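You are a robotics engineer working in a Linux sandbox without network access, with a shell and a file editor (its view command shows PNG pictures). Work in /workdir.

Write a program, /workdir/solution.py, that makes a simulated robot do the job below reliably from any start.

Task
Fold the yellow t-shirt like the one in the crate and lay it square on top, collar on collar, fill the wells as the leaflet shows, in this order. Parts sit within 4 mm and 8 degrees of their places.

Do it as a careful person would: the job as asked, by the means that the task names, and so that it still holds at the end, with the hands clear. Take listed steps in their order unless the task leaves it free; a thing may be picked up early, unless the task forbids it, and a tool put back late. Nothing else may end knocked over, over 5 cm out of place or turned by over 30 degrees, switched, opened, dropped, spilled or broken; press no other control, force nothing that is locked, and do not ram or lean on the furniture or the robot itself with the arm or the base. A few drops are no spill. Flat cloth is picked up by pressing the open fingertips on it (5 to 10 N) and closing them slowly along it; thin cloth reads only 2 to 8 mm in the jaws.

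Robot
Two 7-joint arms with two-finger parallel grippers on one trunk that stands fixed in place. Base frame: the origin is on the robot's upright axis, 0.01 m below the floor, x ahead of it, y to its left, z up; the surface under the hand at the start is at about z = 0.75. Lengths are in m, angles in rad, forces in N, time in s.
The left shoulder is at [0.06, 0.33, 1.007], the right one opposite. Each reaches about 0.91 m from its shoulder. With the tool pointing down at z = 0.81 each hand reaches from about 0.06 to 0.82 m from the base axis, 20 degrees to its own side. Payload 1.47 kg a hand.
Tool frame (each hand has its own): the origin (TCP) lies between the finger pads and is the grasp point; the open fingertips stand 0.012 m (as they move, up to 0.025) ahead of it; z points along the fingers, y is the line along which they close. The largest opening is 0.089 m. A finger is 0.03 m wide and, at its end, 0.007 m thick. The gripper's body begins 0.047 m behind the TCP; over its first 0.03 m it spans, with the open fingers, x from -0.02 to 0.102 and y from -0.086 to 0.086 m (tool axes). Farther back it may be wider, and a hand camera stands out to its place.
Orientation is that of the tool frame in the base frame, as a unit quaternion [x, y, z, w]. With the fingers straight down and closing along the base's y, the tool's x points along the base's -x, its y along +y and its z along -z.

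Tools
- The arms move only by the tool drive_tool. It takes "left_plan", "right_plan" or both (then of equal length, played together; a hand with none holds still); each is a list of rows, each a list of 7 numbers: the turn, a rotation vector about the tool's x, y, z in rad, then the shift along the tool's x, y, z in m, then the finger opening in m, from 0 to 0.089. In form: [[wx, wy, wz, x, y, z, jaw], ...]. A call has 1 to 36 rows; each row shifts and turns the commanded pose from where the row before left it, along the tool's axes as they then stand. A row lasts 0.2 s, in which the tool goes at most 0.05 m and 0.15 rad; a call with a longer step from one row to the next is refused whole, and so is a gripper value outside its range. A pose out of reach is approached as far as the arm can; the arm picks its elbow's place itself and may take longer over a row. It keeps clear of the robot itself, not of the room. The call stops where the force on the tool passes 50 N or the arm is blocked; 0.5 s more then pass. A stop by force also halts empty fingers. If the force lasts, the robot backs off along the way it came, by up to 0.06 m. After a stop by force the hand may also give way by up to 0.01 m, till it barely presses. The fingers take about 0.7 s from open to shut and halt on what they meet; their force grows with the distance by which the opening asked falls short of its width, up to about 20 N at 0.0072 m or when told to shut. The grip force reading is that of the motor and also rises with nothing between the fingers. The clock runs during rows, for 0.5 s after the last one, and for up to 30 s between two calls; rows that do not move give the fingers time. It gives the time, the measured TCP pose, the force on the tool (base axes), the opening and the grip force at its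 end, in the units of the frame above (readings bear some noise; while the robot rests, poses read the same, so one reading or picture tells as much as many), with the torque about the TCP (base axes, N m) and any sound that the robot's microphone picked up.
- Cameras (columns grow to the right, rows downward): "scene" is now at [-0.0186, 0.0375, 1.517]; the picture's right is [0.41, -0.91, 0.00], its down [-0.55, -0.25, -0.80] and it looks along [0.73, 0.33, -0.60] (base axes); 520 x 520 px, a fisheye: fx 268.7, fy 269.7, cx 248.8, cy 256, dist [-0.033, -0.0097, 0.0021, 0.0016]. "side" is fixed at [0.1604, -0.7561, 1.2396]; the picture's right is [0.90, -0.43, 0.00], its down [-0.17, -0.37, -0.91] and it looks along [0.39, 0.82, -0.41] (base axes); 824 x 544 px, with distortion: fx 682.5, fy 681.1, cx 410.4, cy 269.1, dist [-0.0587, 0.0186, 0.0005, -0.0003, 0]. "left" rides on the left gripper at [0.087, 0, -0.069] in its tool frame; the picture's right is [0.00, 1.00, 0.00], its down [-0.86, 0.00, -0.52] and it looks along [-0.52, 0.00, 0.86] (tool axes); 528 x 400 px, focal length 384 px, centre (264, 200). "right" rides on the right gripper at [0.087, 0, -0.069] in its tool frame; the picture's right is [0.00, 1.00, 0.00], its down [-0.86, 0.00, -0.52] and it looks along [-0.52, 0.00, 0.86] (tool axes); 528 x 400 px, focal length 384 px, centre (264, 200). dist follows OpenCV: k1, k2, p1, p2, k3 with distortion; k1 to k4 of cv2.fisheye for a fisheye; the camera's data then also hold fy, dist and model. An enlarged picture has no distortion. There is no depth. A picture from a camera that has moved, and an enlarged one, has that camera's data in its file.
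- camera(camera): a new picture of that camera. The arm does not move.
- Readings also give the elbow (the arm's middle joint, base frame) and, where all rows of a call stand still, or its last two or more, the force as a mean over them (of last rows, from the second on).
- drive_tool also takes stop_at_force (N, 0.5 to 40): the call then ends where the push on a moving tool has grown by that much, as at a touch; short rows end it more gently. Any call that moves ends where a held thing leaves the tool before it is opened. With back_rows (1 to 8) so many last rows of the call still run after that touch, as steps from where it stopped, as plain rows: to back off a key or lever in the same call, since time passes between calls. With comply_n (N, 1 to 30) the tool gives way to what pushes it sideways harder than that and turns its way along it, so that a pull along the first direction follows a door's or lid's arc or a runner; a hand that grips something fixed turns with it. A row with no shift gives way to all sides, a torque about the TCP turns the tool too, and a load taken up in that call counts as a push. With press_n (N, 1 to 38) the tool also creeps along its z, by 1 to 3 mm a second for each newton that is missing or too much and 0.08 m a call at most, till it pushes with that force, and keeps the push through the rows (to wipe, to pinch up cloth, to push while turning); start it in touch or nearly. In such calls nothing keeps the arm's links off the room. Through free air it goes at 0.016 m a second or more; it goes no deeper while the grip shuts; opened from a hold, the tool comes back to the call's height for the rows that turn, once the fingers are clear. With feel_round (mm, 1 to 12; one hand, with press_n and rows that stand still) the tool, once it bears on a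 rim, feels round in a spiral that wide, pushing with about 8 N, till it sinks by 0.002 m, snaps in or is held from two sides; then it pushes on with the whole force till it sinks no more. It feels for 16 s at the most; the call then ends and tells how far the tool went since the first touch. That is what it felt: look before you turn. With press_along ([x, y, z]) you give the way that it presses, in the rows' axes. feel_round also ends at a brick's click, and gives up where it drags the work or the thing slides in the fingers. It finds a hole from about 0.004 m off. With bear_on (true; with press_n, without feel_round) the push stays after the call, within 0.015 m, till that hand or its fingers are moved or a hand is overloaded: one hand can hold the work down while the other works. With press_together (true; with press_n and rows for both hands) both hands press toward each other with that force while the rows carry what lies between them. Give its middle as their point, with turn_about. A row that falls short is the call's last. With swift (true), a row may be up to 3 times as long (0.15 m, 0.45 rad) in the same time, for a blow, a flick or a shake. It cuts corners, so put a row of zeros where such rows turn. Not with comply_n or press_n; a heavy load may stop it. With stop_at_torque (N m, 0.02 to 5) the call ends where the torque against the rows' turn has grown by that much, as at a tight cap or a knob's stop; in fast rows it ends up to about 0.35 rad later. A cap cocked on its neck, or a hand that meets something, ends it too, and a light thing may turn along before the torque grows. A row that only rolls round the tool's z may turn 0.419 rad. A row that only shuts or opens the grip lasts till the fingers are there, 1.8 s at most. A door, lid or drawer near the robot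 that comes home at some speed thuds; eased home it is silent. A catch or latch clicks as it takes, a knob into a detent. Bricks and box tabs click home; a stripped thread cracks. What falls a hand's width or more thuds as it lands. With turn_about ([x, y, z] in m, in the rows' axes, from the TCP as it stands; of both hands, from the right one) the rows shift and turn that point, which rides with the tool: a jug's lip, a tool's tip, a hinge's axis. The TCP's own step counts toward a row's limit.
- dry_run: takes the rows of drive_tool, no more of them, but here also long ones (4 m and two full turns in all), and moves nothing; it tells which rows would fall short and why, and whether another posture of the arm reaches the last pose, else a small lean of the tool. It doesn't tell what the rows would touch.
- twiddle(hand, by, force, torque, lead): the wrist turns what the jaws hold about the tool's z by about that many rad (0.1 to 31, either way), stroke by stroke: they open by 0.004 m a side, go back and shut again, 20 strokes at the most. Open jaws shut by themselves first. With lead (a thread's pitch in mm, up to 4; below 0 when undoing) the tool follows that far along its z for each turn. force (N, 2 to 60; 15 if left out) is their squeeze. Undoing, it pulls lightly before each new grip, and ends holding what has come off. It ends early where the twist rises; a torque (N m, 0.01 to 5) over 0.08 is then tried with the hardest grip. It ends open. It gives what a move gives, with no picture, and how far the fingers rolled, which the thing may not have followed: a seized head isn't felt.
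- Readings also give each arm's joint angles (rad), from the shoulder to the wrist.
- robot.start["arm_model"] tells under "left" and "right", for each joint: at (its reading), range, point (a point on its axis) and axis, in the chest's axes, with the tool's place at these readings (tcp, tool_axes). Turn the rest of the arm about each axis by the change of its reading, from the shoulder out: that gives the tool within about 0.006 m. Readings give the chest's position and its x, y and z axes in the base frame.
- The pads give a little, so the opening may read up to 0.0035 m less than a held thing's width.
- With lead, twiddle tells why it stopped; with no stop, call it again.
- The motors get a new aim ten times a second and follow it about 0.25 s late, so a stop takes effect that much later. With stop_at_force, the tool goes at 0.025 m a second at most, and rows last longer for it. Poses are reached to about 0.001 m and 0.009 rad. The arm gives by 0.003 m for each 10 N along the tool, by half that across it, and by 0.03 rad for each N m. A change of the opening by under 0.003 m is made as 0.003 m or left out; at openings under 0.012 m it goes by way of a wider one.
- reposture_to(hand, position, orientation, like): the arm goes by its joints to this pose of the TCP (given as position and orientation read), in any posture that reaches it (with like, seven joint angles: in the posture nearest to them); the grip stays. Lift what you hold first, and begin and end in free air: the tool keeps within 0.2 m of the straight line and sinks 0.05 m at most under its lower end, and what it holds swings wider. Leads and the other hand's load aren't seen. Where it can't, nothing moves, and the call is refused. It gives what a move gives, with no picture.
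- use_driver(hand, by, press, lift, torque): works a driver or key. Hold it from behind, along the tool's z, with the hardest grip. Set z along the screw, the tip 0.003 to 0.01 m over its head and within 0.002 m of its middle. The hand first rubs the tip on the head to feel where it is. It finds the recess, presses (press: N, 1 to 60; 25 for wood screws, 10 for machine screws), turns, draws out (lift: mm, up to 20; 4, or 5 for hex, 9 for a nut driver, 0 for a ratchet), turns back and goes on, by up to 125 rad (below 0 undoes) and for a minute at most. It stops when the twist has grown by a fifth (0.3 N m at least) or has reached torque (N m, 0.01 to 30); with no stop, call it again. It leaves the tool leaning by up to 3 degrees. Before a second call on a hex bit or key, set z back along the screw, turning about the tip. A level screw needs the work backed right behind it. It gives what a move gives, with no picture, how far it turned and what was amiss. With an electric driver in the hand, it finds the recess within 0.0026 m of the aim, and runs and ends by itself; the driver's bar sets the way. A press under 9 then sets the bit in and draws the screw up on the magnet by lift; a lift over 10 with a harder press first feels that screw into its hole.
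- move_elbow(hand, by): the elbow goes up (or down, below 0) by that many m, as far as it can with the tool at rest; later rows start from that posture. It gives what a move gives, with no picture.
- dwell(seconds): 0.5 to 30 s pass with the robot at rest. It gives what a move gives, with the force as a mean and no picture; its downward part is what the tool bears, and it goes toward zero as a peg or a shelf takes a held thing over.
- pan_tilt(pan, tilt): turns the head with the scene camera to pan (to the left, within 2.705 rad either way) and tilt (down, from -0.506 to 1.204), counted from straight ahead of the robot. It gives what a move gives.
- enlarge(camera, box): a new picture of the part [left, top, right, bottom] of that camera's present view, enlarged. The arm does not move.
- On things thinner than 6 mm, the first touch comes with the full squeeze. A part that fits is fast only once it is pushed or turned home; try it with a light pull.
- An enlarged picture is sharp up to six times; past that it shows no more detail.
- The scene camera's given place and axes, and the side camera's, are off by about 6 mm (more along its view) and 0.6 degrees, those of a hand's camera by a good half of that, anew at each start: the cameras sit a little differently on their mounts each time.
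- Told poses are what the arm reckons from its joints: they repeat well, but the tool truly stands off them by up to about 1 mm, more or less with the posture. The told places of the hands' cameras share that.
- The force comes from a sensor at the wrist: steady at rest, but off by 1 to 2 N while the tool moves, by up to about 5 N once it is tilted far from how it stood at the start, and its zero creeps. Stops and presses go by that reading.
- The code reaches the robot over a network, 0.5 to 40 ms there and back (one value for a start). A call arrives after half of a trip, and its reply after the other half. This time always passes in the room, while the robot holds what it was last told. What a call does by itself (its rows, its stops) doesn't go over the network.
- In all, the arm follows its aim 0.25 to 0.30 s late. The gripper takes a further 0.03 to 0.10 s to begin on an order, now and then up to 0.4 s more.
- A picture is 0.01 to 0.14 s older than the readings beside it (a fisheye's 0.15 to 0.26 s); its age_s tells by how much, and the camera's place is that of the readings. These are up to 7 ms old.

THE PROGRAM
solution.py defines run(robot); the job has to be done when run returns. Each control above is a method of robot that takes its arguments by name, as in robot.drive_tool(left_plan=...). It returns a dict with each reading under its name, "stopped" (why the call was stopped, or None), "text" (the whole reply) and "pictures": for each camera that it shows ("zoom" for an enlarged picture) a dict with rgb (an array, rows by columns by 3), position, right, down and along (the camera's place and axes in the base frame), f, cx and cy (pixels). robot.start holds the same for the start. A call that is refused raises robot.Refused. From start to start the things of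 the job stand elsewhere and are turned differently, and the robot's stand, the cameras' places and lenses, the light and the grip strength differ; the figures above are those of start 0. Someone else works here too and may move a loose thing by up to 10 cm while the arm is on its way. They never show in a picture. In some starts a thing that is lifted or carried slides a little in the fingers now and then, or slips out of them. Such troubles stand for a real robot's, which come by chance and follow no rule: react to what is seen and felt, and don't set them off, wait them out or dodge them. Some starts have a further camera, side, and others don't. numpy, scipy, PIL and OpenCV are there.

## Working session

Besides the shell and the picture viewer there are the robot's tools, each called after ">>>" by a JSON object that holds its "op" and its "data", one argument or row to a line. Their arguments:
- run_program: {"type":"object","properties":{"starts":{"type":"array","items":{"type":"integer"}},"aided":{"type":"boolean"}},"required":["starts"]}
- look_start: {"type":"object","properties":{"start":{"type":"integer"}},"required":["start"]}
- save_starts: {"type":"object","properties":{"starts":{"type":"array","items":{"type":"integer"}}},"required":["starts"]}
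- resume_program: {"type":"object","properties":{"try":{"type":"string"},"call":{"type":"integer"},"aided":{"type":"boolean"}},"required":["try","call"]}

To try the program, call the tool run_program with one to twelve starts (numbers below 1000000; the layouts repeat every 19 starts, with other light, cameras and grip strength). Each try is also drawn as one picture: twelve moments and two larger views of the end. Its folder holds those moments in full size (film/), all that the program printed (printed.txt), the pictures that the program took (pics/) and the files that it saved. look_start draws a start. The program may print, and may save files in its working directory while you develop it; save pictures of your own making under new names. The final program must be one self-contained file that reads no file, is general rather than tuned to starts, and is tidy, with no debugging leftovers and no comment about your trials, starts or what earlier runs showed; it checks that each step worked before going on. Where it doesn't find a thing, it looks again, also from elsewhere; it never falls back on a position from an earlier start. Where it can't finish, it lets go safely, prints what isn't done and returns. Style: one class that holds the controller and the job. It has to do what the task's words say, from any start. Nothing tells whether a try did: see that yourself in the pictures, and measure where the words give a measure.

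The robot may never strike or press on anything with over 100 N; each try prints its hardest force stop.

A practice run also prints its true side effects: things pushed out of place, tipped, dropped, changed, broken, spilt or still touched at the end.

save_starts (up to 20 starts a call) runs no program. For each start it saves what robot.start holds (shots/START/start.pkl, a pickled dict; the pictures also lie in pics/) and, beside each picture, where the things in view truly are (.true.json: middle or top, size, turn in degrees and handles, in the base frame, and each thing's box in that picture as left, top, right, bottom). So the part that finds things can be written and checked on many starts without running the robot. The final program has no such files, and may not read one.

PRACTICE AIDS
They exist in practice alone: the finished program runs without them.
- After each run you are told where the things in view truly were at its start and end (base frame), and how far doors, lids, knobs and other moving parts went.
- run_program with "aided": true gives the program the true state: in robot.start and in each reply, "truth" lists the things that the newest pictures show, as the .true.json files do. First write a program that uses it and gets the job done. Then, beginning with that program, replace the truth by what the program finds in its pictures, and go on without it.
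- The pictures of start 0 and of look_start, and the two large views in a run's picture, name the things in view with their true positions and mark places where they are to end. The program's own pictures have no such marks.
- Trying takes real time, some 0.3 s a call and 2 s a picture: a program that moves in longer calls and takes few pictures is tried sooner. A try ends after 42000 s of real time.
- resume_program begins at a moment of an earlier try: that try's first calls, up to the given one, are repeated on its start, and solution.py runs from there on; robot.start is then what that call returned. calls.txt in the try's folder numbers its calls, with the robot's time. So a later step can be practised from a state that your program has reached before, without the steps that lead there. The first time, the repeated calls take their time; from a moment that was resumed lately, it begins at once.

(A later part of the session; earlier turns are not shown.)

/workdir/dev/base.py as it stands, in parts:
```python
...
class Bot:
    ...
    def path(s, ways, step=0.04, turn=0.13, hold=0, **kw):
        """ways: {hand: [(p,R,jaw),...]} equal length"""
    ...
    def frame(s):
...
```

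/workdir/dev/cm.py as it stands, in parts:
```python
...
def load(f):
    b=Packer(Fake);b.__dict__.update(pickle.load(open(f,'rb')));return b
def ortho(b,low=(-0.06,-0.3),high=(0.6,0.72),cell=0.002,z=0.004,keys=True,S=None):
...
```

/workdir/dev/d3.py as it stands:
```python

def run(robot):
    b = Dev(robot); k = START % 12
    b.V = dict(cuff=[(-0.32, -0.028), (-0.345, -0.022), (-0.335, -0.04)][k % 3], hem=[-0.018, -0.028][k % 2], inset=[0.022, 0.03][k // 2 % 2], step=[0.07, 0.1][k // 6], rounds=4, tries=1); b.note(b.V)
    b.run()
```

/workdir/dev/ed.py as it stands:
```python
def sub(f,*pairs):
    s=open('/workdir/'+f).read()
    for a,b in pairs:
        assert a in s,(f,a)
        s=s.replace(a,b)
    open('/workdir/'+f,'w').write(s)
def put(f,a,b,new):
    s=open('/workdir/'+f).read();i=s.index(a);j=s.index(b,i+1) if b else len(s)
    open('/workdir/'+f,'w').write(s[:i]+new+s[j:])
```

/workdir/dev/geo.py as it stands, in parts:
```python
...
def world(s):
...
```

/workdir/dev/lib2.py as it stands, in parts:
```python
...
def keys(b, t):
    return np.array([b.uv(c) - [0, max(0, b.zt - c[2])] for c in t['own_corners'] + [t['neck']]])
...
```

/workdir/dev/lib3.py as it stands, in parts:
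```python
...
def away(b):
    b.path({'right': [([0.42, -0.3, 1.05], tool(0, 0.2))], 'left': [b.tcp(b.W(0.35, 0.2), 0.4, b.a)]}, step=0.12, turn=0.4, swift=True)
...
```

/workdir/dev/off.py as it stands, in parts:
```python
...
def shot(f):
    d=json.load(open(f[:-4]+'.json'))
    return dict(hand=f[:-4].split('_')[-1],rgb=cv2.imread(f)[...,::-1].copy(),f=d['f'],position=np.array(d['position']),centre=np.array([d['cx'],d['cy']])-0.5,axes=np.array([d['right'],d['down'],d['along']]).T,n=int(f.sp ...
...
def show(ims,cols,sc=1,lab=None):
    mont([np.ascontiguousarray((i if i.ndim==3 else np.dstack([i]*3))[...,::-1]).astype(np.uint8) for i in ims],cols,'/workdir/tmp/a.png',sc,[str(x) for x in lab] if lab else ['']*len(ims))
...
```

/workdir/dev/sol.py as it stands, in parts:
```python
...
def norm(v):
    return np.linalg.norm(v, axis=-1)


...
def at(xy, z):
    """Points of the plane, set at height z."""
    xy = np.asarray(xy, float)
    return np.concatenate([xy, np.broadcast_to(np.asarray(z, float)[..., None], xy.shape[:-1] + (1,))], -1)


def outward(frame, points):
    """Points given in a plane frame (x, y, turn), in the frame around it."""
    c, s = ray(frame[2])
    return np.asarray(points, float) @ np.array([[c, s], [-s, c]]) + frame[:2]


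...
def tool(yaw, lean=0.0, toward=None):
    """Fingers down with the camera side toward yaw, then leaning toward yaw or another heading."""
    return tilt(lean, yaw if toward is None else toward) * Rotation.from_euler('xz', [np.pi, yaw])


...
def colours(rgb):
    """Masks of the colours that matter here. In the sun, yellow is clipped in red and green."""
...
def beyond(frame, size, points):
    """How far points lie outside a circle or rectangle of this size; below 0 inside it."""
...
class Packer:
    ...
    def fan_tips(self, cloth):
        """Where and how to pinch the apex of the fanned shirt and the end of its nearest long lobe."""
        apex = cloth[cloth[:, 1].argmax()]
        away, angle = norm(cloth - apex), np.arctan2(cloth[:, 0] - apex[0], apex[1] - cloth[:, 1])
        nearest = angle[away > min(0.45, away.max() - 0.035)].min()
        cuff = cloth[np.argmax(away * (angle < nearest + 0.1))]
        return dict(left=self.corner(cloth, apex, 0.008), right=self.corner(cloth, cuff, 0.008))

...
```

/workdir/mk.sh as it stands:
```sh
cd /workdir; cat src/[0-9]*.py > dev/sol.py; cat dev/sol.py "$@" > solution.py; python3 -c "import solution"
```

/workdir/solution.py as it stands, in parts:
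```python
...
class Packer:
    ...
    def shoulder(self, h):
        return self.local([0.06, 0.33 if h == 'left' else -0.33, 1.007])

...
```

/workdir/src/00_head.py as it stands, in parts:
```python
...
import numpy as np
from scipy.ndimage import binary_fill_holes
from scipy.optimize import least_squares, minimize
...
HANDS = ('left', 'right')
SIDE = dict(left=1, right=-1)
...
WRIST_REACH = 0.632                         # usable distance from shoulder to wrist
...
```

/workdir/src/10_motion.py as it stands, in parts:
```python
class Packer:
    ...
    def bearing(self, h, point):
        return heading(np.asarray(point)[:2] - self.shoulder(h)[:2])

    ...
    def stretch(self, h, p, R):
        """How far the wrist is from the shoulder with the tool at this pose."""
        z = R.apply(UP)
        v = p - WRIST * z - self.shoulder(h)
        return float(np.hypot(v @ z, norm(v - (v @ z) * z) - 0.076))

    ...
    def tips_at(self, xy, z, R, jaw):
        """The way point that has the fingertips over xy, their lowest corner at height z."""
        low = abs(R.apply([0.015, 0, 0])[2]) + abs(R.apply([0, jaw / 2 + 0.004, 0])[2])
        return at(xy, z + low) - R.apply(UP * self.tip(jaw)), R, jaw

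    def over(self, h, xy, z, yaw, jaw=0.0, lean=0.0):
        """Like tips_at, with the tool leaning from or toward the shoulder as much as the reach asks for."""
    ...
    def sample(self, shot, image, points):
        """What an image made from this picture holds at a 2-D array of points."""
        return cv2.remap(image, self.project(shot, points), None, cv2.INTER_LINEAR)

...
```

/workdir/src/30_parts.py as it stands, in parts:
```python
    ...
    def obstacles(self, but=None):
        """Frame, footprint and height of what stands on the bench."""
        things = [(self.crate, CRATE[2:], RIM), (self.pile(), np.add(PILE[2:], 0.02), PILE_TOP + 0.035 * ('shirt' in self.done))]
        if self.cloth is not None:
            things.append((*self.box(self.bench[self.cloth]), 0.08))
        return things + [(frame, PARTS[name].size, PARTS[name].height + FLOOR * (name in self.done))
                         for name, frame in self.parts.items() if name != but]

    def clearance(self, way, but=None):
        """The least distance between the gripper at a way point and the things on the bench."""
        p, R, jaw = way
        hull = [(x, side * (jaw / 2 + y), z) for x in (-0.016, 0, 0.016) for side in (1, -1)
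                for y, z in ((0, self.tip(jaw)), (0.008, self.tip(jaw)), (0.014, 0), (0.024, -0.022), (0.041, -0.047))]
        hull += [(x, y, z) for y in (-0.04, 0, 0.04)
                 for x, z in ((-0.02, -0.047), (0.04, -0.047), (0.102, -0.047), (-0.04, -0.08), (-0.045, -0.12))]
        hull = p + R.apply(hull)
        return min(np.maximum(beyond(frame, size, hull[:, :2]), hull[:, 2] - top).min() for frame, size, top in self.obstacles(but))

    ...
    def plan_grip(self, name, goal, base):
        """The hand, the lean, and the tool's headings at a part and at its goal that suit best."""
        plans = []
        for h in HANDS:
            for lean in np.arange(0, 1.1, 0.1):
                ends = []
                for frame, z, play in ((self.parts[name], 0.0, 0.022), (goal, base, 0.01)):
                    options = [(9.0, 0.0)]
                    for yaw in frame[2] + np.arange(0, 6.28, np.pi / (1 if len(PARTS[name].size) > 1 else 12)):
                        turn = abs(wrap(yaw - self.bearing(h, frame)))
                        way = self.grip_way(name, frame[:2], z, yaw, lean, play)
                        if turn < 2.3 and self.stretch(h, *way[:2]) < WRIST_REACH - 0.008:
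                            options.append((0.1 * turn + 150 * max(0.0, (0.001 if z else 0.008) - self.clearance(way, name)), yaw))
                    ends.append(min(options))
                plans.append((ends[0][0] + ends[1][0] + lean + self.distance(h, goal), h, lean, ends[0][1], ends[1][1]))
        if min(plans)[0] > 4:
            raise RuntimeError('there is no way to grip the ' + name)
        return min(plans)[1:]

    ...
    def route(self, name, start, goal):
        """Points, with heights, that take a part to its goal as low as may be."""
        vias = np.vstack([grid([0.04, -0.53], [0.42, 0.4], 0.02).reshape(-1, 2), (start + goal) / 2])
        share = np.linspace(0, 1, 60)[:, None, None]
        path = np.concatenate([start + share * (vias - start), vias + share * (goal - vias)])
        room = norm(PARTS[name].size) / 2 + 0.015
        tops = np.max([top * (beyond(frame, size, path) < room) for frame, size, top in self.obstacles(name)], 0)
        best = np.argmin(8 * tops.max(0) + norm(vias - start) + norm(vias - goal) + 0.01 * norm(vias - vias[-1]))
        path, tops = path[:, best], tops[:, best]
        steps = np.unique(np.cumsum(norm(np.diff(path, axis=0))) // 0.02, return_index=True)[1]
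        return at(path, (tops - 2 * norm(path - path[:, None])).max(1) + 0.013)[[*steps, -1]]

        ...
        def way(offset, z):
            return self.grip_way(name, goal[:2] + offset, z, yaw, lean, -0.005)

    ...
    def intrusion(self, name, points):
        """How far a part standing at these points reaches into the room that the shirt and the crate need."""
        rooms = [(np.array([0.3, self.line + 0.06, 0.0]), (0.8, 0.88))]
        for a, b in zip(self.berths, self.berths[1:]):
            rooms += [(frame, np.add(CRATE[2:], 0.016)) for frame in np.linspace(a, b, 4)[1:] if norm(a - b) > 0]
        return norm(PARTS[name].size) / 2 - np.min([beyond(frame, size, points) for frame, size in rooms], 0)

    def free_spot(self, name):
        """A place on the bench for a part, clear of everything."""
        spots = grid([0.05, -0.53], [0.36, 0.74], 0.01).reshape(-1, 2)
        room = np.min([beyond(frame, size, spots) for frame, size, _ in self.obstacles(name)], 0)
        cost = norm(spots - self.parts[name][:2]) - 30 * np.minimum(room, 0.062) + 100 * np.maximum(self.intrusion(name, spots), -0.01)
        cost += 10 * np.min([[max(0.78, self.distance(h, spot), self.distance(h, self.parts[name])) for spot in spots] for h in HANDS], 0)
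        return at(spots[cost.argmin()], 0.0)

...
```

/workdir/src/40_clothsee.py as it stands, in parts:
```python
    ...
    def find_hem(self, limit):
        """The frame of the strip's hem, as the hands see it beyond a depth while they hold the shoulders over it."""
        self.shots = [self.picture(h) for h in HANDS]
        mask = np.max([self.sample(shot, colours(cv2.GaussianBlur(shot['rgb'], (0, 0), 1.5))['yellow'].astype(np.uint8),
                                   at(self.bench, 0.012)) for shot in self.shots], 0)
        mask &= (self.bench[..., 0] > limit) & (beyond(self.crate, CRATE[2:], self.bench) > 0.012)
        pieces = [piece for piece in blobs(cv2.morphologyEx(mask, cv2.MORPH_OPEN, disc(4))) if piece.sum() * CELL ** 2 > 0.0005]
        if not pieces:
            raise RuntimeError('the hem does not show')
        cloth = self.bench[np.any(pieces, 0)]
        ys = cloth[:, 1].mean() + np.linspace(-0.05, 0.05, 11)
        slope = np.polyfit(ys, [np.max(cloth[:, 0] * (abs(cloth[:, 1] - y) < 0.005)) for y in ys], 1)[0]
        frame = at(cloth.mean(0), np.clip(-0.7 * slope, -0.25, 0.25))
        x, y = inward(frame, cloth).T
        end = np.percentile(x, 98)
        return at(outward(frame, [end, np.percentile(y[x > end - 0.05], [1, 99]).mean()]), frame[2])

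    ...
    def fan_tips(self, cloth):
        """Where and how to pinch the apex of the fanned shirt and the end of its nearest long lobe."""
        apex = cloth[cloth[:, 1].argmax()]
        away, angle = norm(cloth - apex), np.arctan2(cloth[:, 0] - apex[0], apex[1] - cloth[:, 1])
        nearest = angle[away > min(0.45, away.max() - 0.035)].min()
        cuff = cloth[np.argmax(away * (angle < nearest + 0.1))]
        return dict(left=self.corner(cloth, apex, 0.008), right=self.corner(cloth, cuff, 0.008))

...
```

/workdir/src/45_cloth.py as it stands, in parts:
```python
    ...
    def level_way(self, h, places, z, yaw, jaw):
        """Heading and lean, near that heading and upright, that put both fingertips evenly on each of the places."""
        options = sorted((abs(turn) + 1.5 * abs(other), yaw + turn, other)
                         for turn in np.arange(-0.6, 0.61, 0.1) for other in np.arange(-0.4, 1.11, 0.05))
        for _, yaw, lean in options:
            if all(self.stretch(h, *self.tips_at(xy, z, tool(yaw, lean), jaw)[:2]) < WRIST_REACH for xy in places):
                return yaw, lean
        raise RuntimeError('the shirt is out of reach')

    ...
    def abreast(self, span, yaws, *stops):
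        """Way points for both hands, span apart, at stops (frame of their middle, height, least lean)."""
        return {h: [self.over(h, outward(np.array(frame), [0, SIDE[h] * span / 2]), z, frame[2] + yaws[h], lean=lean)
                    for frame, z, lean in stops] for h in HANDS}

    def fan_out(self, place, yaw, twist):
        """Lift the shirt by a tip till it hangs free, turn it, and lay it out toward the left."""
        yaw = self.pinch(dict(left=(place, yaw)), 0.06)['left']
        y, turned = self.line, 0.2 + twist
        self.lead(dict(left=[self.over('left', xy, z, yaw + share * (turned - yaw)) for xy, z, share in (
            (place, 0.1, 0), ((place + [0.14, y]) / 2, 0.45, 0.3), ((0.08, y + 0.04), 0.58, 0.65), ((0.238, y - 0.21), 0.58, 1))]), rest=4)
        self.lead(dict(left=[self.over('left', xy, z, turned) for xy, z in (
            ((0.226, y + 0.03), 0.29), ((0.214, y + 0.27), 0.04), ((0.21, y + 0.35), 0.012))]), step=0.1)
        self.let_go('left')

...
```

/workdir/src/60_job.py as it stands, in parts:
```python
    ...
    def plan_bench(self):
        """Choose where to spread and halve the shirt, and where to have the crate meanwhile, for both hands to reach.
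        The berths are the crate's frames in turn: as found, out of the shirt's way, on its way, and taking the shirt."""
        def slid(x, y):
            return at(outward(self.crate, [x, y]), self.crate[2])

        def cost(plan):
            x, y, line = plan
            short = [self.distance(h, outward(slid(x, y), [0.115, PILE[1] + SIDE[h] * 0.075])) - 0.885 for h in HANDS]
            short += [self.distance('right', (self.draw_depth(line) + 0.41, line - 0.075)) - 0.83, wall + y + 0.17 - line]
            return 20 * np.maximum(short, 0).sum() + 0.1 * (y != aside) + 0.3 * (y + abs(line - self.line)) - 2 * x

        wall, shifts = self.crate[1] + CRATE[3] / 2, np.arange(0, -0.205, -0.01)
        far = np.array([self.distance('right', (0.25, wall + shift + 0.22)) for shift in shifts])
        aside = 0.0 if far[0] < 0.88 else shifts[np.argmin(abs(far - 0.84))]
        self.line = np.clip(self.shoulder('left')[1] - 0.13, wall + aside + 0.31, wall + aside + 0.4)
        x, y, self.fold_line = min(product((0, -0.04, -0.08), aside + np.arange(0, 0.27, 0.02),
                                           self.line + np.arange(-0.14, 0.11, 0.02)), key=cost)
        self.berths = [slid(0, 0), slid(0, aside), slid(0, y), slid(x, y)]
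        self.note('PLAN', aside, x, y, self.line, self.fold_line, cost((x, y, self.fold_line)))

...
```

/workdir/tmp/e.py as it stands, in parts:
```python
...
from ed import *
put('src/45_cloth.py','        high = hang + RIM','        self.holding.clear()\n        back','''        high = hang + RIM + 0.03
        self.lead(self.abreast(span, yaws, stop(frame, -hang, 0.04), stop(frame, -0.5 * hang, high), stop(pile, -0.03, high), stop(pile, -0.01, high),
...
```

```bash
cd /workdir && cat > dev/fan.py <<'E'
import sys;sys.path.insert(0,'/workdir/dev')
from cm import *
ims=[];lab=[];E=[]
for f in sorted(glob.glob('/workdir/runs/%s_start*/o0%s_obs.pkl'%(sys.argv[1],sys.argv[2]))):
    b=load(f);g=b.fan_tips(b.bench[b.cloth]);e=norm(b.keys[2,:2]-g['right'][0]);E.append(int(e*1000))
    if e>float(sys.argv[3]) or norm(b.keys[2,:2]-b.keys[1,:2])<0.12:
        im=ortho(b,(0,0.05),(0.45,0.7),0.0016);i=((np.array([0.45,0.7])-g['right'][0])/0.0016).astype(int);cv2.circle(im,(int(i[1]),int(i[0])),6,(0,255,0),1);ims.append(im);lab.append(f[-24:-12])
print(E);show(ims,4,1,lab)
E
python dev/fan.py '02[356]' 2 0.03; cp tmp/a.png tmp/b.png; python - <<'E'
import sys;sys.path.insert(0,'/workdir/dev')
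from cm import *
ims=[]
for s in (649,718):
  b=load(glob.glob(f'/workdir/runs/026_start{s}/o*_mid.pkl')[0]);ims+=[s['rgb'] for s in b.shots]+[cv2.resize(np.max([b.sample(shot, colours(cv2.GaussianBlur(shot['rgb'], (0, 0), 1.5))['yellow'].astype(np.uint8),at(b.bench, 0.012))*k for shot,k in zip(b.shots,(120,255))], 0)[::-1,::-1],(528,400))]
show(ims,3,0.7)
E
```

```text
[49, 9, 40, 0, 8, 31, 8, 4, 28, 9, 17, 8, 18, 15, 13, 5, 9, 88, 4, 26, 18, 46, 9, 4, 14, 19, 10, 46, 17, 6, 52, 5, 11, 109]
```

View /workdir/tmp/b.png

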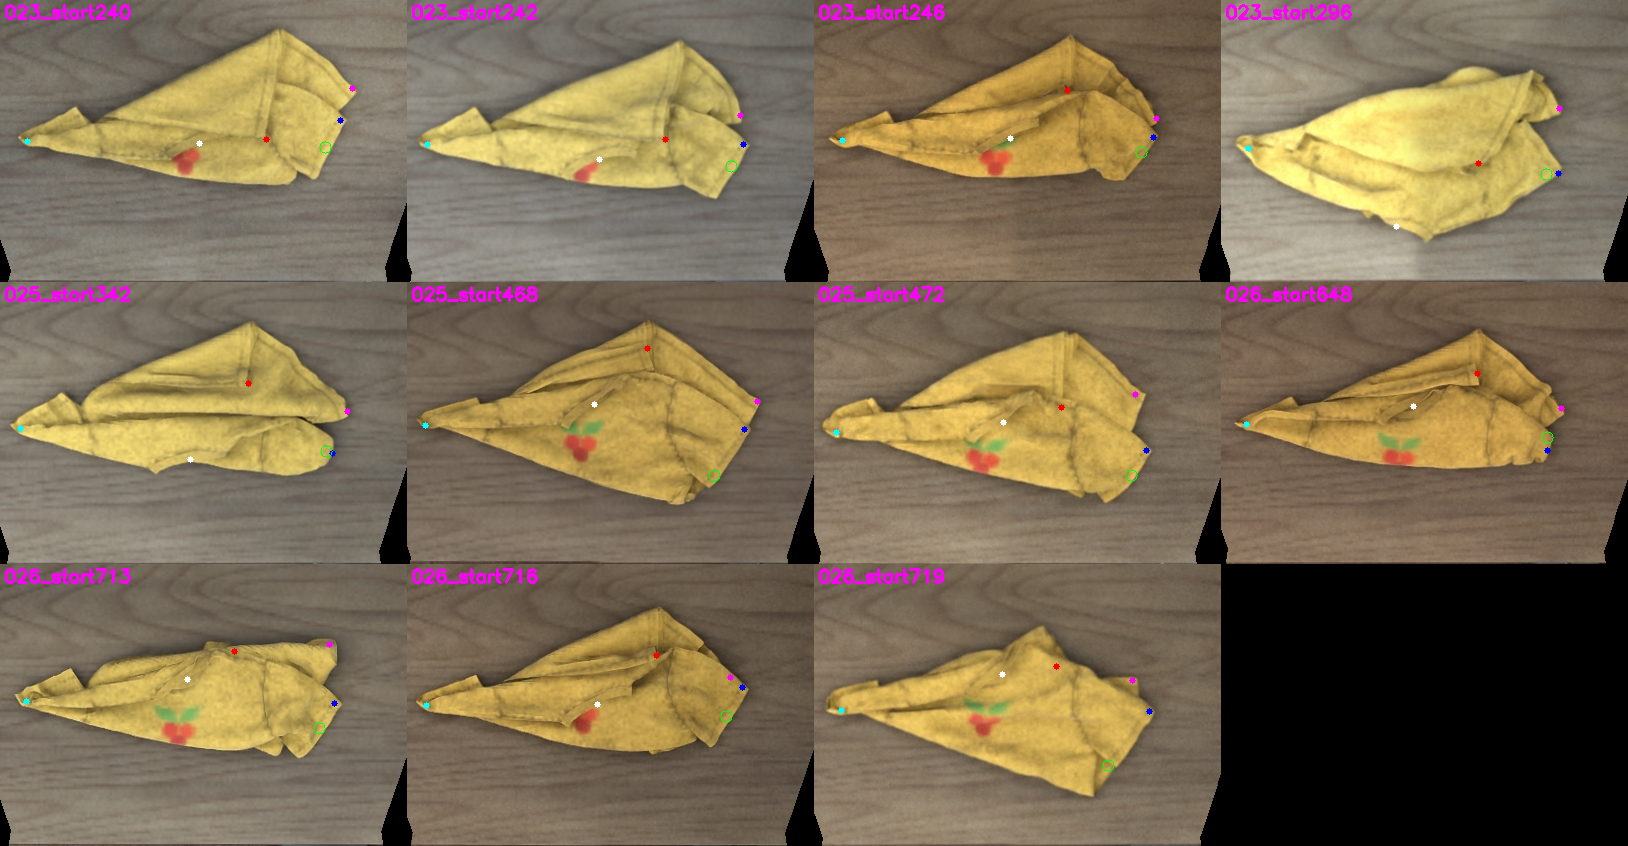

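View /workdir/tmp/a.png

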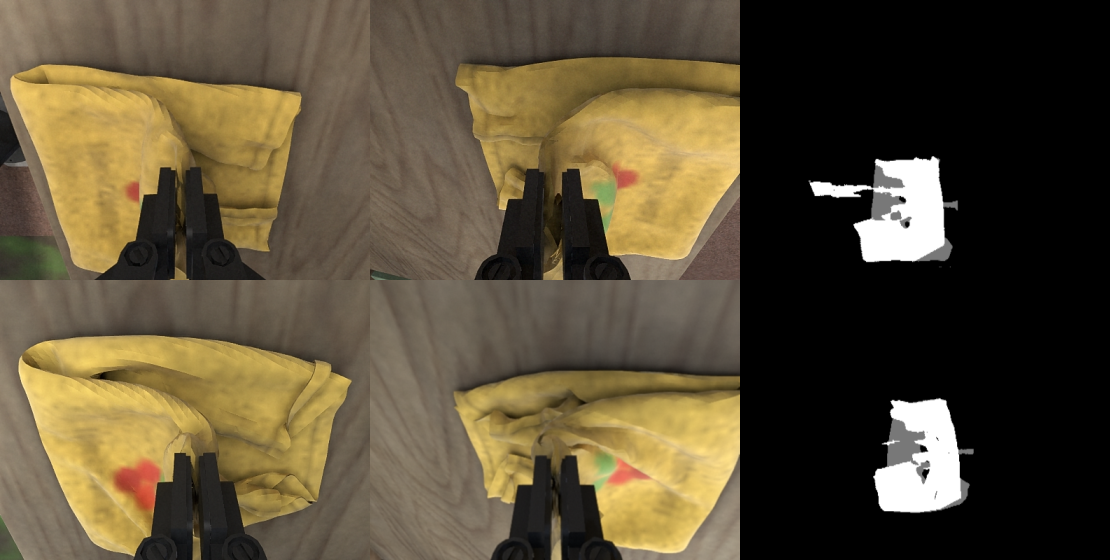

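```bash
cd /workdir && python - <<'E'
import sys;sys.path.insert(0,'/workdir/dev')
from ed import *
sub('src/00_head.py',("import binary_fill_holes","import binary_fill_holes, maximum_filter1d"))
put('src/40_clothsee.py',"        nearest = angle[","        return dict(left=self.corner",'''        angles = np.arange(-1.2, 1.2, 0.01)
        reach = np.array([away[abs(angle - a) < 0.01].max(initial=0) for a in angles])
        long = np.minimum(np.where(reach == maximum_filter1d(reach, 9), 0.45, 0.495), away.max() - 0.035)
        cuff = cloth[np.argmax(away * (angle < angles[np.argmax(reach > long)] + 0.07))]
''')
put('src/40_clothsee.py',"        mask = np.max([self.sample(shot, colours(cv2","        mask &= (self.bench",'''        mask = 0
        for shot in self.shots:
            yellow = colours(cv2.GaussianBlur(shot['rgb'], (0, 0), 1.5))['yellow'].astype(np.uint8)
            fingers = (np.array([[-0.1, 0.08], [0.1, 1.0]]) * shot['f'] + shot['centre']).astype(int)
            mask = mask | self.sample(shot, cv2.rectangle(yellow, *fingers.tolist(), 0, -1), at(self.bench, 0.012))
''')
sub('src/60_job.py',("- 0.885 for h","- 0.89 for h"),("line - 0.075)) - 0.83,","line - 0.075)) - 0.845,"),("- 2 * x","+ 0.2 * (x < 0) - 2 * x"),("far[0] < 0.88","far[0] < 0.89"))
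E
python dev/fan.py '02[356]' 2 0.03; cat > dev/plan.py <<'E'
import sys;sys.path.insert(0,'/workdir/dev')
from geo import *
from cm import load
seen=set()
for s in sorted(map(int,os.listdir('/workdir/shots')),key=lambda s:(s%19,s)):
    b=world(s)
    if b and s%19 not in seen and len(b.parts)==4:
        seen.add(s%19);print('\n',s%19,end=' ');b.note=lambda *w:print(np.round(w[1:],2),end='');b.plan_bench();b.cloth=norm(b.bench-b.heap)<0.11
        for name in sorted(b.parts, key=lambda name: b.parts[name][1]):
            if b.intrusion(name, b.parts[name][:2]) > 0:
                g=b.free_spot(name)
                try: pl=b.plan_grip(name,g,0.0)[0][0]
                except Exception as e: pl=e
                print(' ',name[0],g[:2].round(2),pl,b.route(name,b.parts[name][:2],g[:2])[:,2].max().round(2),end='');b.parts[name]=g
E
sed -i 's/grid(\[0.04, -0.53\], \[0.42, 0.4\], 0.02)/grid([0.03, -0.53], [0.42, 0.64], 0.02)/' src/30_parts.py; python dev/plan.py;  python - <<'E'
import sys;sys.path.insert(0,'/workdir/dev')
from cm import *
for f in sorted(glob.glob('/workdir/runs/026_start649/o*_mid.pkl')):
    b=load(f);S={s['hand']:s for s in b.shots};b.picture=S.get;print(f[-15:-12],b.find_hem(max(b.shoulder('left')[0]+.25,-.16)+.33),b.keys[:2,:2].mean(0))
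E
python dev/pick.py 720 0,1,2,3,5,6,9,17,8,12,16,18; sh mk.sh dev/hooks.py dev/d3.py dev/tail.py; python -m pyflakes solution.py
```

```text
[15, 17, 51, 0, 8, 14, 8, 4, 19, 8, 8, 8, 18, 22, 13, 5, 9, 45, 4, 28, 18, 42, 9, 4, 14, 6, 10, 37, 17, 6, 37, 5, 11, 42]

 0 [0.   0.   0.   0.31 0.21 0.03]  h [ 0.06 -0.11] l 0.01
 1 [-0.2   0.   -0.2   0.11 -0.03 -0.02]  s [ 0.07 -0.52] r 0.05  h [0.11 0.65] l 0.01
 2 [0.   0.   0.   0.31 0.23 0.09]  h [ 0.13 -0.44] r 0.05
 3 [0.   0.   0.1  0.31 0.27 0.19]  s [ 0.06 -0.11] r 0.01  h [ 0.06 -0.34] r 0.05
 4 [-0.2  -0.08 -0.2   0.11  0.13  5.96]  c [0.15 0.65] l 0.05  n [0.06 0.65] l 0.09  s [0.24 0.65] l 0.09  h [0.11 0.73] l 0.09
 5 [0.   0.   0.02 0.33 0.33 0.11]  h [ 0.06 -0.31] r 0.05
 6 [ 0.   -0.04  0.26  0.4   0.44  0.48]  h [ 0.05 -0.32] r 0.05
 7 [0.   0.   0.   0.31 0.31 0.  ]  h [ 0.06 -0.11] r 0.01
 8 [0.   0.   0.   0.31 0.31 0.  ]  s [ 0.06 -0.11] r 0.01  c [ 0.06 -0.19] r 0.05
 9 [-0.08  0.   -0.08  0.23  0.19 -0.01]  s [ 0.06 -0.35] r 0.05  h [ 0.07 -0.19] r 0.01
 10 [0.   0.   0.   0.31 0.31 0.  ]  h [ 0.05 -0.22] r 0.05  c [ 0.06 -0.31] r 0.05
 11 [0.   0.   0.   0.31 0.31 0.  ]  s [ 0.06 -0.11] r 0.01  h [ 0.06 -0.19] r 0.05
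 12 [0.   0.   0.   0.31 0.21 0.03]  s [ 0.16 -0.44] r 0.05
 13 [0.   0.   0.   0.31 0.31 0.  ]  h [ 0.07 -0.4 ] r 0.05  s [ 0.15 -0.44] r 0.05
 14 [0.   0.   0.   0.31 0.29 0.01]  h [ 0.06 -0.35] r 0.05
 15 [0.   0.   0.   0.31 0.27 0.01]  h [ 0.13 -0.44] r 0.05
 16 [0.   0.   0.08 0.31 0.29 0.13]  h [ 0.14 -0.44] r 0.05
 17 [-0.16  0.   -0.16  0.15  0.11 -0.04]  s [ 0.07 -0.43] r 0.01  c [ 0.06 -0.27] r 0.01  n [ 0.05 -0.51] r 0.05  h [0.17 0.69] l 0.01
 18 [ 0.   -0.08  0.    0.31  0.27  0.37]  c [ 0.17 -0.44] r 0.05  s [ 0.26 -0.44] r 0.05  h [ 0.11 -0.51] r 0.07649 [0.244  0.3147 0.0344] [0.2301 0.3035]
[912, 913, 914, 915, 784, 785, 750, 739, 920, 753, 814, 911]
python3.13: No module named pyflakes
```

```bash
cd /workdir && python - <<'E'
import sys;sys.path.insert(0,'/workdir/dev')
from ed import *
sub('src/30_parts.py',("if self.cloth is not None:","if self.cloth is not None and but != 'shirt':"),
("        return min(np.maximum(beyond(frame, size, hull[:, :2]), hull[:, 2] - top).min() for frame, size, top in self.obstacles(but))",
"""        return np.min([hull[:, 2]] + [np.maximum(beyond(frame, size, hull[:, :2]), hull[:, 2] - top) for frame, size, top in things])"""),
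("def clearance(self, way, but=None):","def clearance(self, way, things):"),("gripper at a way point and the things on the bench","gripper at a way point and the bench or these obstacles"),
("        plans = []\n        for h in HANDS:","        plans, things = [], self.obstacles(name)\n        for h in HANDS:"),("self.clearance(way, name)","self.clearance(way, things)"))
sub('src/45_cloth.py',("""            if all(self.stretch(h, *self.tips_at(xy, z, tool(yaw, lean), jaw)[:2]) < WRIST_REACH for xy in places):
""","""            ways = [self.tips_at(xy, z, tool(yaw, lean), jaw) for xy in places]
            if all(self.stretch(h, *way[:2]) < WRIST_REACH and self.clearance(way, self.obstacles('shirt')) > -0.003 for way in ways):
"""))
put('src/45_cloth.py',"        return {h: [self.over(h, outward(np.array(frame)","    def fan_out(",'''        def way(h, frame, z, lean):
            xy = outward(np.array(frame), [0, SIDE[h] * span / 2])
            for yaw in np.linspace(frame[2] + yaws[h], self.bearing(h, xy), 16)[:8]:
                turned = self.over(h, xy, z, yaw, lean=lean)
                if self.clearance(turned, self.obstacles('shirt')) > 0.004:
                    break
            return turned

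        return {h: [way(h, *stop) for stop in stops] for h in HANDS}

''')
E
sh mk.sh dev/hooks.py dev/d3.py dev/tail.py
```

```text
(no output)
```

>>> {"op": "run_program", "data": {
  "starts": [912,913,914,915,784,785,750,739,920,753,814,911],
  "aided": true
}}

```text
start 912: the program ran to its end; ended at 324 s after 241 calls; force stops 0; side effects: none; picture: runs/029_start912/film.png
truly, at the start (base frame, m): yellow t-shirt middle [0.575, 0.616, 0.769], its own corners (two of the hem, then the upper outer ends) [[0.525, 0.583, 0.748], [0.542, 0.634, 0.745], [0.591, 0.585, 0.744], [0.545, 0.759, 0.75]], the middle of its top edge [0.606, 0.661, 0.745], 21% lying open; coffee tin middle [0.452, -0.128, 0.79], turned -78.0 degrees; honey jar middle [0.466, 0.191, 0.775], turned 127.0 degrees; nut tin middle [0.476, -0.235, 0.771], turned -69.0 degrees; soap carton middle [0.588, -0.36, 0.778], turned -87.0 degrees; folded yellow t-shirt middle [0.669, 0.007, 0.761], turned -85.0 degrees
truly, at the end (base frame, m): yellow t-shirt middle [0.566, 0.55, 0.753], its own corners (two of the hem, then the upper outer ends) [[0.507, 0.568, 0.744], [0.647, 0.424, 0.745], [0.516, 0.316, 0.744], [0.497, 0.825, 0.749]], the middle of its top edge [0.543, 0.574, 0.748], 46% lying open; coffee tin middle [0.452, -0.128, 0.79], turned -78.0 degrees; honey jar middle [0.448, 0.014, 0.775], turned 112.0 degrees; nut tin middle [0.476, -0.235, 0.771], turned -69.0 degrees; soap carton middle [0.588, -0.36, 0.778], turned -87.0 degrees

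start 913: the program ran to its end; ended at 301 s after 204 calls; force stops 0; side effects: gift crate was pushed out of place; picture: runs/029_start913/film.png
truly, at the start (base frame, m): yellow t-shirt middle [0.558, 0.772, 0.761], its own corners (two of the hem, then the upper outer ends) [[0.511, 0.736, 0.74], [0.525, 0.788, 0.736], [0.576, 0.743, 0.735], [0.52, 0.913, 0.742]], the middle of its top edge [0.587, 0.82, 0.736], 20% lying open; coffee tin middle [0.46, 0.071, 0.782], turned -86.0 degrees; honey jar middle [0.518, 0.491, 0.767], turned -10.0 degrees; nut tin middle [0.436, -0.067, 0.762], turned 78.0 degrees; soap carton middle [0.466, 0.167, 0.769], turned -174.0 degrees
truly, at the end (base frame, m): yellow t-shirt middle [0.567, 0.559, 0.747], its own corners (two of the hem, then the upper outer ends) [[0.634, 0.499, 0.74], [0.651, 0.327, 0.741], [0.524, 0.354, 0.754], [0.54, 0.853, 0.751]], the middle of its top edge [0.572, 0.59, 0.746], 37% lying open; coffee tin middle [0.46, 0.071, 0.782], turned -86.0 degrees; honey jar middle [0.424, 1.016, 0.767], turned 35.0 degrees; nut tin middle [0.436, -0.067, 0.762], turned 78.0 degrees; soap carton middle [0.487, -0.145, 0.769], turned -175.0 degrees

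start 914: the program ran to its end; ended at 762 s after 537 calls; force stops 0; side effects: none; picture: runs/029_start914/film.png
truly, at the start (base frame, m): yellow t-shirt middle [0.602, 0.454, 0.766], its own corners (two of the hem, then the upper outer ends) [[0.548, 0.428, 0.745], [0.572, 0.476, 0.741], [0.614, 0.421, 0.741], [0.592, 0.599, 0.747]], the middle of its top edge [0.64, 0.494, 0.741], 20% lying open; coffee tin middle [0.542, -0.254, 0.787], turned 74.0 degrees; honey jar middle [0.542, 0.045, 0.772], turned -117.0 degrees; nut tin middle [0.546, -0.369, 0.768], turned -167.0 degrees; soap carton middle [0.532, -0.102, 0.775], turned -70.0 degrees; folded yellow t-shirt middle [0.753, -0.124, 0.758], turned -89.0 degrees; gift crate middle [0.757, -0.174, 0.758], turned -89.0 degrees
truly, at the end (base frame, m): yellow t-shirt middle [0.746, -0.126, 0.779], its own corners (two of the hem, then the upper outer ends) [[0.827, -0.087, 0.784], [0.84, -0.219, 0.774], [0.847, -0.136, 0.77], [0.804, -0.157, 0.781]], the middle of its top edge [0.863, -0.096, 0.77], 30% lying open; coffee tin middle [0.653, -0.306, 0.795], turned 74.0 degrees; honey jar middle [0.725, -0.305, 0.78], turned -151.0 degrees; nut tin middle [0.797, -0.302, 0.776], turned -166.0 degrees; soap carton middle [0.868, -0.301, 0.783], turned -179.0 degrees

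start 915: the program ran to its end; ended at 758 s after 517 calls; force stops 0; side effects: none; picture: runs/029_start915/film.png
truly, at the start (base frame, m): yellow t-shirt middle [0.744, 0.413, 0.771], its own corners (two of the hem, then the upper outer ends) [[0.687, 0.395, 0.751], [0.718, 0.439, 0.747], [0.75, 0.378, 0.746], [0.757, 0.558, 0.752]], the middle of its top edge [0.787, 0.447, 0.747], 20% lying open; coffee tin middle [0.545, -0.289, 0.792], turned 40.0 degrees; honey jar middle [0.542, 0.006, 0.777], turned -80.0 degrees; nut tin middle [0.617, -0.496, 0.773], turned 163.0 degrees; soap carton middle [0.553, -0.129, 0.78], turned -69.0 degrees
truly, at the end (base frame, m): yellow t-shirt middle [0.754, -0.18, 0.787], its own corners (two of the hem, then the upper outer ends) [[0.864, -0.14, 0.78], [0.872, -0.261, 0.782], [0.771, -0.174, 0.781], [0.798, -0.223, 0.791]], the middle of its top edge [0.867, -0.176, 0.778], 29% lying open; coffee tin middle [0.654, -0.36, 0.8], turned 40.0 degrees; honey jar middle [0.726, -0.361, 0.785], turned -140.0 degrees; nut tin middle [0.797, -0.361, 0.781], turned 178.0 degrees; soap carton middle [0.87, -0.361, 0.788], turned 180.0 degrees

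start 784: the program ran to its end; ended at 991 s after 707 calls; force stops 0; side effects: none; picture: runs/029_start784/film.png
truly, at the start (base frame, m): yellow t-shirt middle [0.538, 0.395, 0.763], its own corners (two of the hem, then the upper outer ends) [[0.483, 0.374, 0.742], [0.511, 0.419, 0.738], [0.547, 0.361, 0.737], [0.542, 0.541, 0.743]], the middle of its top edge [0.58, 0.431, 0.738], 21% lying open; coffee tin middle [0.506, -0.328, 0.784], turned 65.0 degrees; honey jar middle [0.484, -0.128, 0.769], turned -164.0 degrees; nut tin middle [0.595, -0.529, 0.764], turned 84.0 degrees; soap carton middle [0.477, -0.244, 0.771], turned -68.0 degrees; folded yellow t-shirt middle [0.708, -0.233, 0.755], turned -88.0 degrees; gift crate middle [0.713, -0.282, 0.754], turned -87.0 degrees
truly, at the end (base frame, m): yellow t-shirt middle [0.709, -0.227, 0.78], its own corners (two of the hem, then the upper outer ends) [[0.792, -0.2, 0.769], [0.788, -0.324, 0.773], [0.783, -0.219, 0.776], [0.774, -0.253, 0.789]], the middle of its top edge [0.816, -0.21, 0.767], 27% lying open; coffee tin middle [0.612, -0.419, 0.792], turned 50.0 degrees; honey jar middle [0.497, -0.49, 0.758], turned 144.0 degrees; nut tin middle [0.595, -0.529, 0.764], turned 84.0 degrees; soap carton middle [0.477, -0.244, 0.771], turned -68.0 degrees

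start 785: the program ran to its end; ended at 983 s after 666 calls; force stops 0; side effects: none; picture: runs/029_start785/film.png
truly, at the start (base frame, m): yellow t-shirt middle [0.707, 0.258, 0.764], its own corners (two of the hem, then the upper outer ends) [[0.65, 0.239, 0.743], [0.679, 0.284, 0.739], [0.714, 0.224, 0.738], [0.714, 0.404, 0.744]], the middle of its top edge [0.749, 0.294, 0.739], 20% lying open; coffee tin middle [0.548, -0.483, 0.785], turned -23.0 degrees; honey jar middle [0.667, -0.151, 0.77], turned -42.0 degrees; nut tin middle [0.555, -0.688, 0.765], turned 153.0 degrees; soap carton middle [0.566, -0.401, 0.772], turned -131.0 degrees
truly, at the end (base frame, m): yellow t-shirt middle [0.765, -0.392, 0.776], its own corners (two of the hem, then the upper outer ends) [[0.856, -0.362, 0.776], [0.843, -0.448, 0.776], [0.852, -0.406, 0.775], [0.841, -0.412, 0.781]], the middle of its top edge [0.887, -0.381, 0.765], 30% lying open; coffee tin middle [0.656, -0.566, 0.793], turned -38.0 degrees; honey jar middle [0.727, -0.569, 0.778], turned -73.0 degrees; nut tin middle [0.799, -0.572, 0.773], turned 167.0 degrees; soap carton middle [0.872, -0.574, 0.78], turned 178.0 degrees

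start 750: the program ran to its end; ended at 776 s after 524 calls; force stops 0; side effects: none; picture: runs/029_start750/film.png
truly, at the start (base frame, m): yellow t-shirt middle [0.637, 0.626, 0.774], its own corners (two of the hem, then the upper outer ends) [[0.583, 0.601, 0.753], [0.608, 0.649, 0.749], [0.648, 0.593, 0.749], [0.632, 0.772, 0.755]], the middle of its top edge [0.676, 0.665, 0.749], 21% lying open; coffee tin middle [0.424, -0.133, 0.795], turned 98.0 degrees; honey jar middle [0.449, 0.153, 0.78], turned 46.0 degrees; nut tin middle [0.531, -0.368, 0.776], turned -81.0 degrees; soap carton middle [0.481, 0.053, 0.783], turned 53.0 degrees; gift crate middle [0.679, -0.071, 0.766], turned -93.0 degrees
truly, at the end (base frame, m): yellow t-shirt middle [0.675, -0.02, 0.791], its own corners (two of the hem, then the upper outer ends) [[0.763, 0.012, 0.794], [0.746, -0.111, 0.787], [0.721, -0.034, 0.795], [0.725, -0.009, 0.791]], the middle of its top edge [0.785, -0.024, 0.778], 30% lying open; coffee tin middle [0.561, -0.195, 0.803], turned 82.0 degrees; honey jar middle [0.634, -0.2, 0.788], turned -1.0 degrees; nut tin middle [0.706, -0.205, 0.784], turned -67.0 degrees; soap carton middle [0.779, -0.209, 0.791], turned -4.0 degrees

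start 739: the program ran to its end; ended at 1059 s after 684 calls; force stops 0; side effects: none; picture: runs/029_start739/film.png
truly, at the start (base frame, m): yellow t-shirt middle [0.63, 0.654, 0.758], its own corners (two of the hem, then the upper outer ends) [[0.571, 0.647, 0.737], [0.609, 0.685, 0.733], [0.63, 0.619, 0.732], [0.669, 0.795, 0.738]], the middle of its top edge [0.679, 0.68, 0.733], 20% lying open; coffee tin middle [0.498, -0.072, 0.779], turned 155.0 degrees; honey jar middle [0.585, 0.289, 0.764], turned 122.0 degrees; nut tin middle [0.47, 0.091, 0.759], turned 50.0 degrees; soap carton middle [0.568, -0.242, 0.766], turned 159.0 degrees; folded yellow t-shirt middle [0.698, 0.055, 0.75], turned -88.0 degrees; gift crate middle [0.703, 0.005, 0.749], turned -88.0 degrees
truly, at the end (base frame, m): yellow t-shirt middle [0.696, 0.046, 0.773], its own corners (two of the hem, then the upper outer ends) [[0.778, 0.133, 0.766], [0.794, -0.028, 0.77], [0.767, 0.019, 0.765], [0.758, 0.036, 0.77]], the middle of its top edge [0.821, 0.044, 0.76], 30% lying open; coffee tin middle [0.596, -0.13, 0.787], turned 140.0 degrees; honey jar middle [0.667, -0.13, 0.772], turned 94.0 degrees; nut tin middle [0.741, -0.128, 0.767], turned -15.0 degrees; soap carton middle [0.813, -0.127, 0.774], turned -179.0 degrees

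start 920: the program ran to its end; ended at 610 s after 428 calls; force stops 0; side effects: none; picture: runs/029_start920/film.png
truly, at the start (base frame, m): yellow t-shirt middle [0.677, 0.432, 0.775], its own corners (two of the hem, then the upper outer ends) [[0.619, 0.421, 0.754], [0.654, 0.462, 0.75], [0.68, 0.398, 0.75], [0.706, 0.576, 0.756]], the middle of its top edge [0.724, 0.462, 0.75], 20% lying open; coffee tin middle [0.507, -0.034, 0.796], turned 165.0 degrees; honey jar middle [0.474, -0.312, 0.781], turned 176.0 degrees; nut tin middle [0.489, -0.451, 0.777], turned 61.0 degrees; soap carton middle [0.504, -0.11, 0.784], turned -134.0 degrees; gift crate middle [0.706, -0.203, 0.767], turned -91.0 degrees; folded yellow t-shirt middle [0.704, -0.153, 0.767], turned -92.0 degrees
truly, at the end (base frame, m): yellow t-shirt middle [0.457, 0.29, 0.761], its own corners (two of the hem, then the upper outer ends) [[0.421, 0.541, 0.724], [0.509, 0.381, 0.75], [0.45, 0.145, 0.75], [0.549, 0.329, 0.75]], the middle of its top edge [0.416, 0.112, 0.719], 28% lying open; coffee tin middle [0.472, -0.194, 0.796], turned 136.0 degrees; honey jar middle [0.474, -0.312, 0.781], turned 176.0 degrees; nut tin middle [0.489, -0.451, 0.777], turned 61.0 degrees; soap carton middle [0.504, -0.11, 0.784], turned -134.0 degrees

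start 753: the program ran to its end; ended at 708 s after 488 calls; force stops 0; side effects: none; picture: runs/029_start753/film.png
truly, at the start (base frame, m): yellow t-shirt middle [0.618, 0.437, 0.775], its own corners (two of the hem, then the upper outer ends) [[0.559, 0.428, 0.754], [0.597, 0.467, 0.75], [0.619, 0.402, 0.749], [0.654, 0.578, 0.755]], the middle of its top edge [0.667, 0.463, 0.75], 20% lying open; coffee tin middle [0.539, -0.23, 0.796], turned -155.0 degrees; honey jar middle [0.549, -0.112, 0.781], turned 104.0 degrees; nut tin middle [0.532, -0.397, 0.776], turned -76.0 degrees; soap carton middle [0.554, -0.036, 0.783], turned 80.0 degrees
truly, at the end (base frame, m): yellow t-shirt middle [0.75, -0.1, 0.789], its own corners (two of the hem, then the upper outer ends) [[0.818, -0.06, 0.779], [0.841, -0.2, 0.786], [0.803, -0.089, 0.795], [0.812, -0.122, 0.798]], the middle of its top edge [0.857, -0.073, 0.779], 32% lying open; coffee tin middle [0.641, -0.289, 0.804], turned -169.0 degrees; honey jar middle [0.713, -0.288, 0.789], turned 89.0 degrees; nut tin middle [0.785, -0.287, 0.784], turned -60.0 degrees; soap carton middle [0.858, -0.286, 0.791], turned 1.0 degrees

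start 814: the program ran to its end; ended at 769 s after 524 calls; force stops 0; side effects: none; picture: runs/029_start814/film.png
truly, at the start (base frame, m): yellow t-shirt middle [0.749, 0.433, 0.77], its own corners (two of the hem, then the upper outer ends) [[0.69, 0.421, 0.75], [0.726, 0.462, 0.746], [0.752, 0.398, 0.745], [0.777, 0.576, 0.751]], the middle of its top edge [0.796, 0.462, 0.746], 20% lying open; coffee tin middle [0.473, -0.254, 0.792], turned 105.0 degrees; honey jar middle [0.522, -0.085, 0.777], turned -67.0 degrees; nut tin middle [0.495, -0.425, 0.772], turned 93.0 degrees; soap carton middle [0.525, -0.177, 0.779], turned -113.0 degrees; folded yellow t-shirt middle [0.721, -0.213, 0.762], turned -96.0 degrees; gift crate middle [0.718, -0.262, 0.762], turned -96.0 degrees
truly, at the end (base frame, m): yellow t-shirt middle [0.713, -0.204, 0.782], its own corners (two of the hem, then the upper outer ends) [[0.811, -0.193, 0.788], [0.79, -0.311, 0.78], [0.799, -0.227, 0.779], [0.774, -0.219, 0.787]], the middle of its top edge [0.834, -0.196, 0.774], 32% lying open; coffee tin middle [0.598, -0.376, 0.8], turned 91.0 degrees; honey jar middle [0.671, -0.382, 0.785], turned -157.0 degrees; nut tin middle [0.743, -0.389, 0.78], turned 112.0 degrees; soap carton middle [0.816, -0.397, 0.787], turned 175.0 degrees

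start 911: the program ran to its end; ended at 901 s after 623 calls; force stops 0; side effects: none; picture: runs/029_start911/film.png
truly, at the start (base frame, m): yellow t-shirt middle [0.765, 0.374, 0.774], its own corners (two of the hem, then the upper outer ends) [[0.713, 0.346, 0.753], [0.734, 0.395, 0.749], [0.778, 0.342, 0.748], [0.75, 0.519, 0.754]], the middle of its top edge [0.801, 0.416, 0.749], 20% lying open; coffee tin middle [0.542, -0.307, 0.795], turned -84.0 degrees; honey jar middle [0.545, -0.045, 0.78], turned -33.0 degrees; nut tin middle [0.521, -0.49, 0.775], turned -94.0 degrees; soap carton middle [0.53, -0.183, 0.782], turned 57.0 degrees
truly, at the end (base frame, m): yellow t-shirt middle [0.756, -0.195, 0.788], its own corners (two of the hem, then the upper outer ends) [[0.859, -0.142, 0.785], [0.774, -0.327, 0.77], [0.805, -0.215, 0.781], [0.804, -0.233, 0.794]], the middle of its top edge [0.88, -0.185, 0.769], 32% lying open; coffee tin middle [0.631, -0.372, 0.803], turned -101.0 degrees; honey jar middle [0.7, -0.379, 0.788], turned -65.0 degrees; nut tin middle [0.774, -0.388, 0.783], turned -72.0 degrees; soap carton middle [0.846, -0.397, 0.79], turned -7.0 degrees
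```

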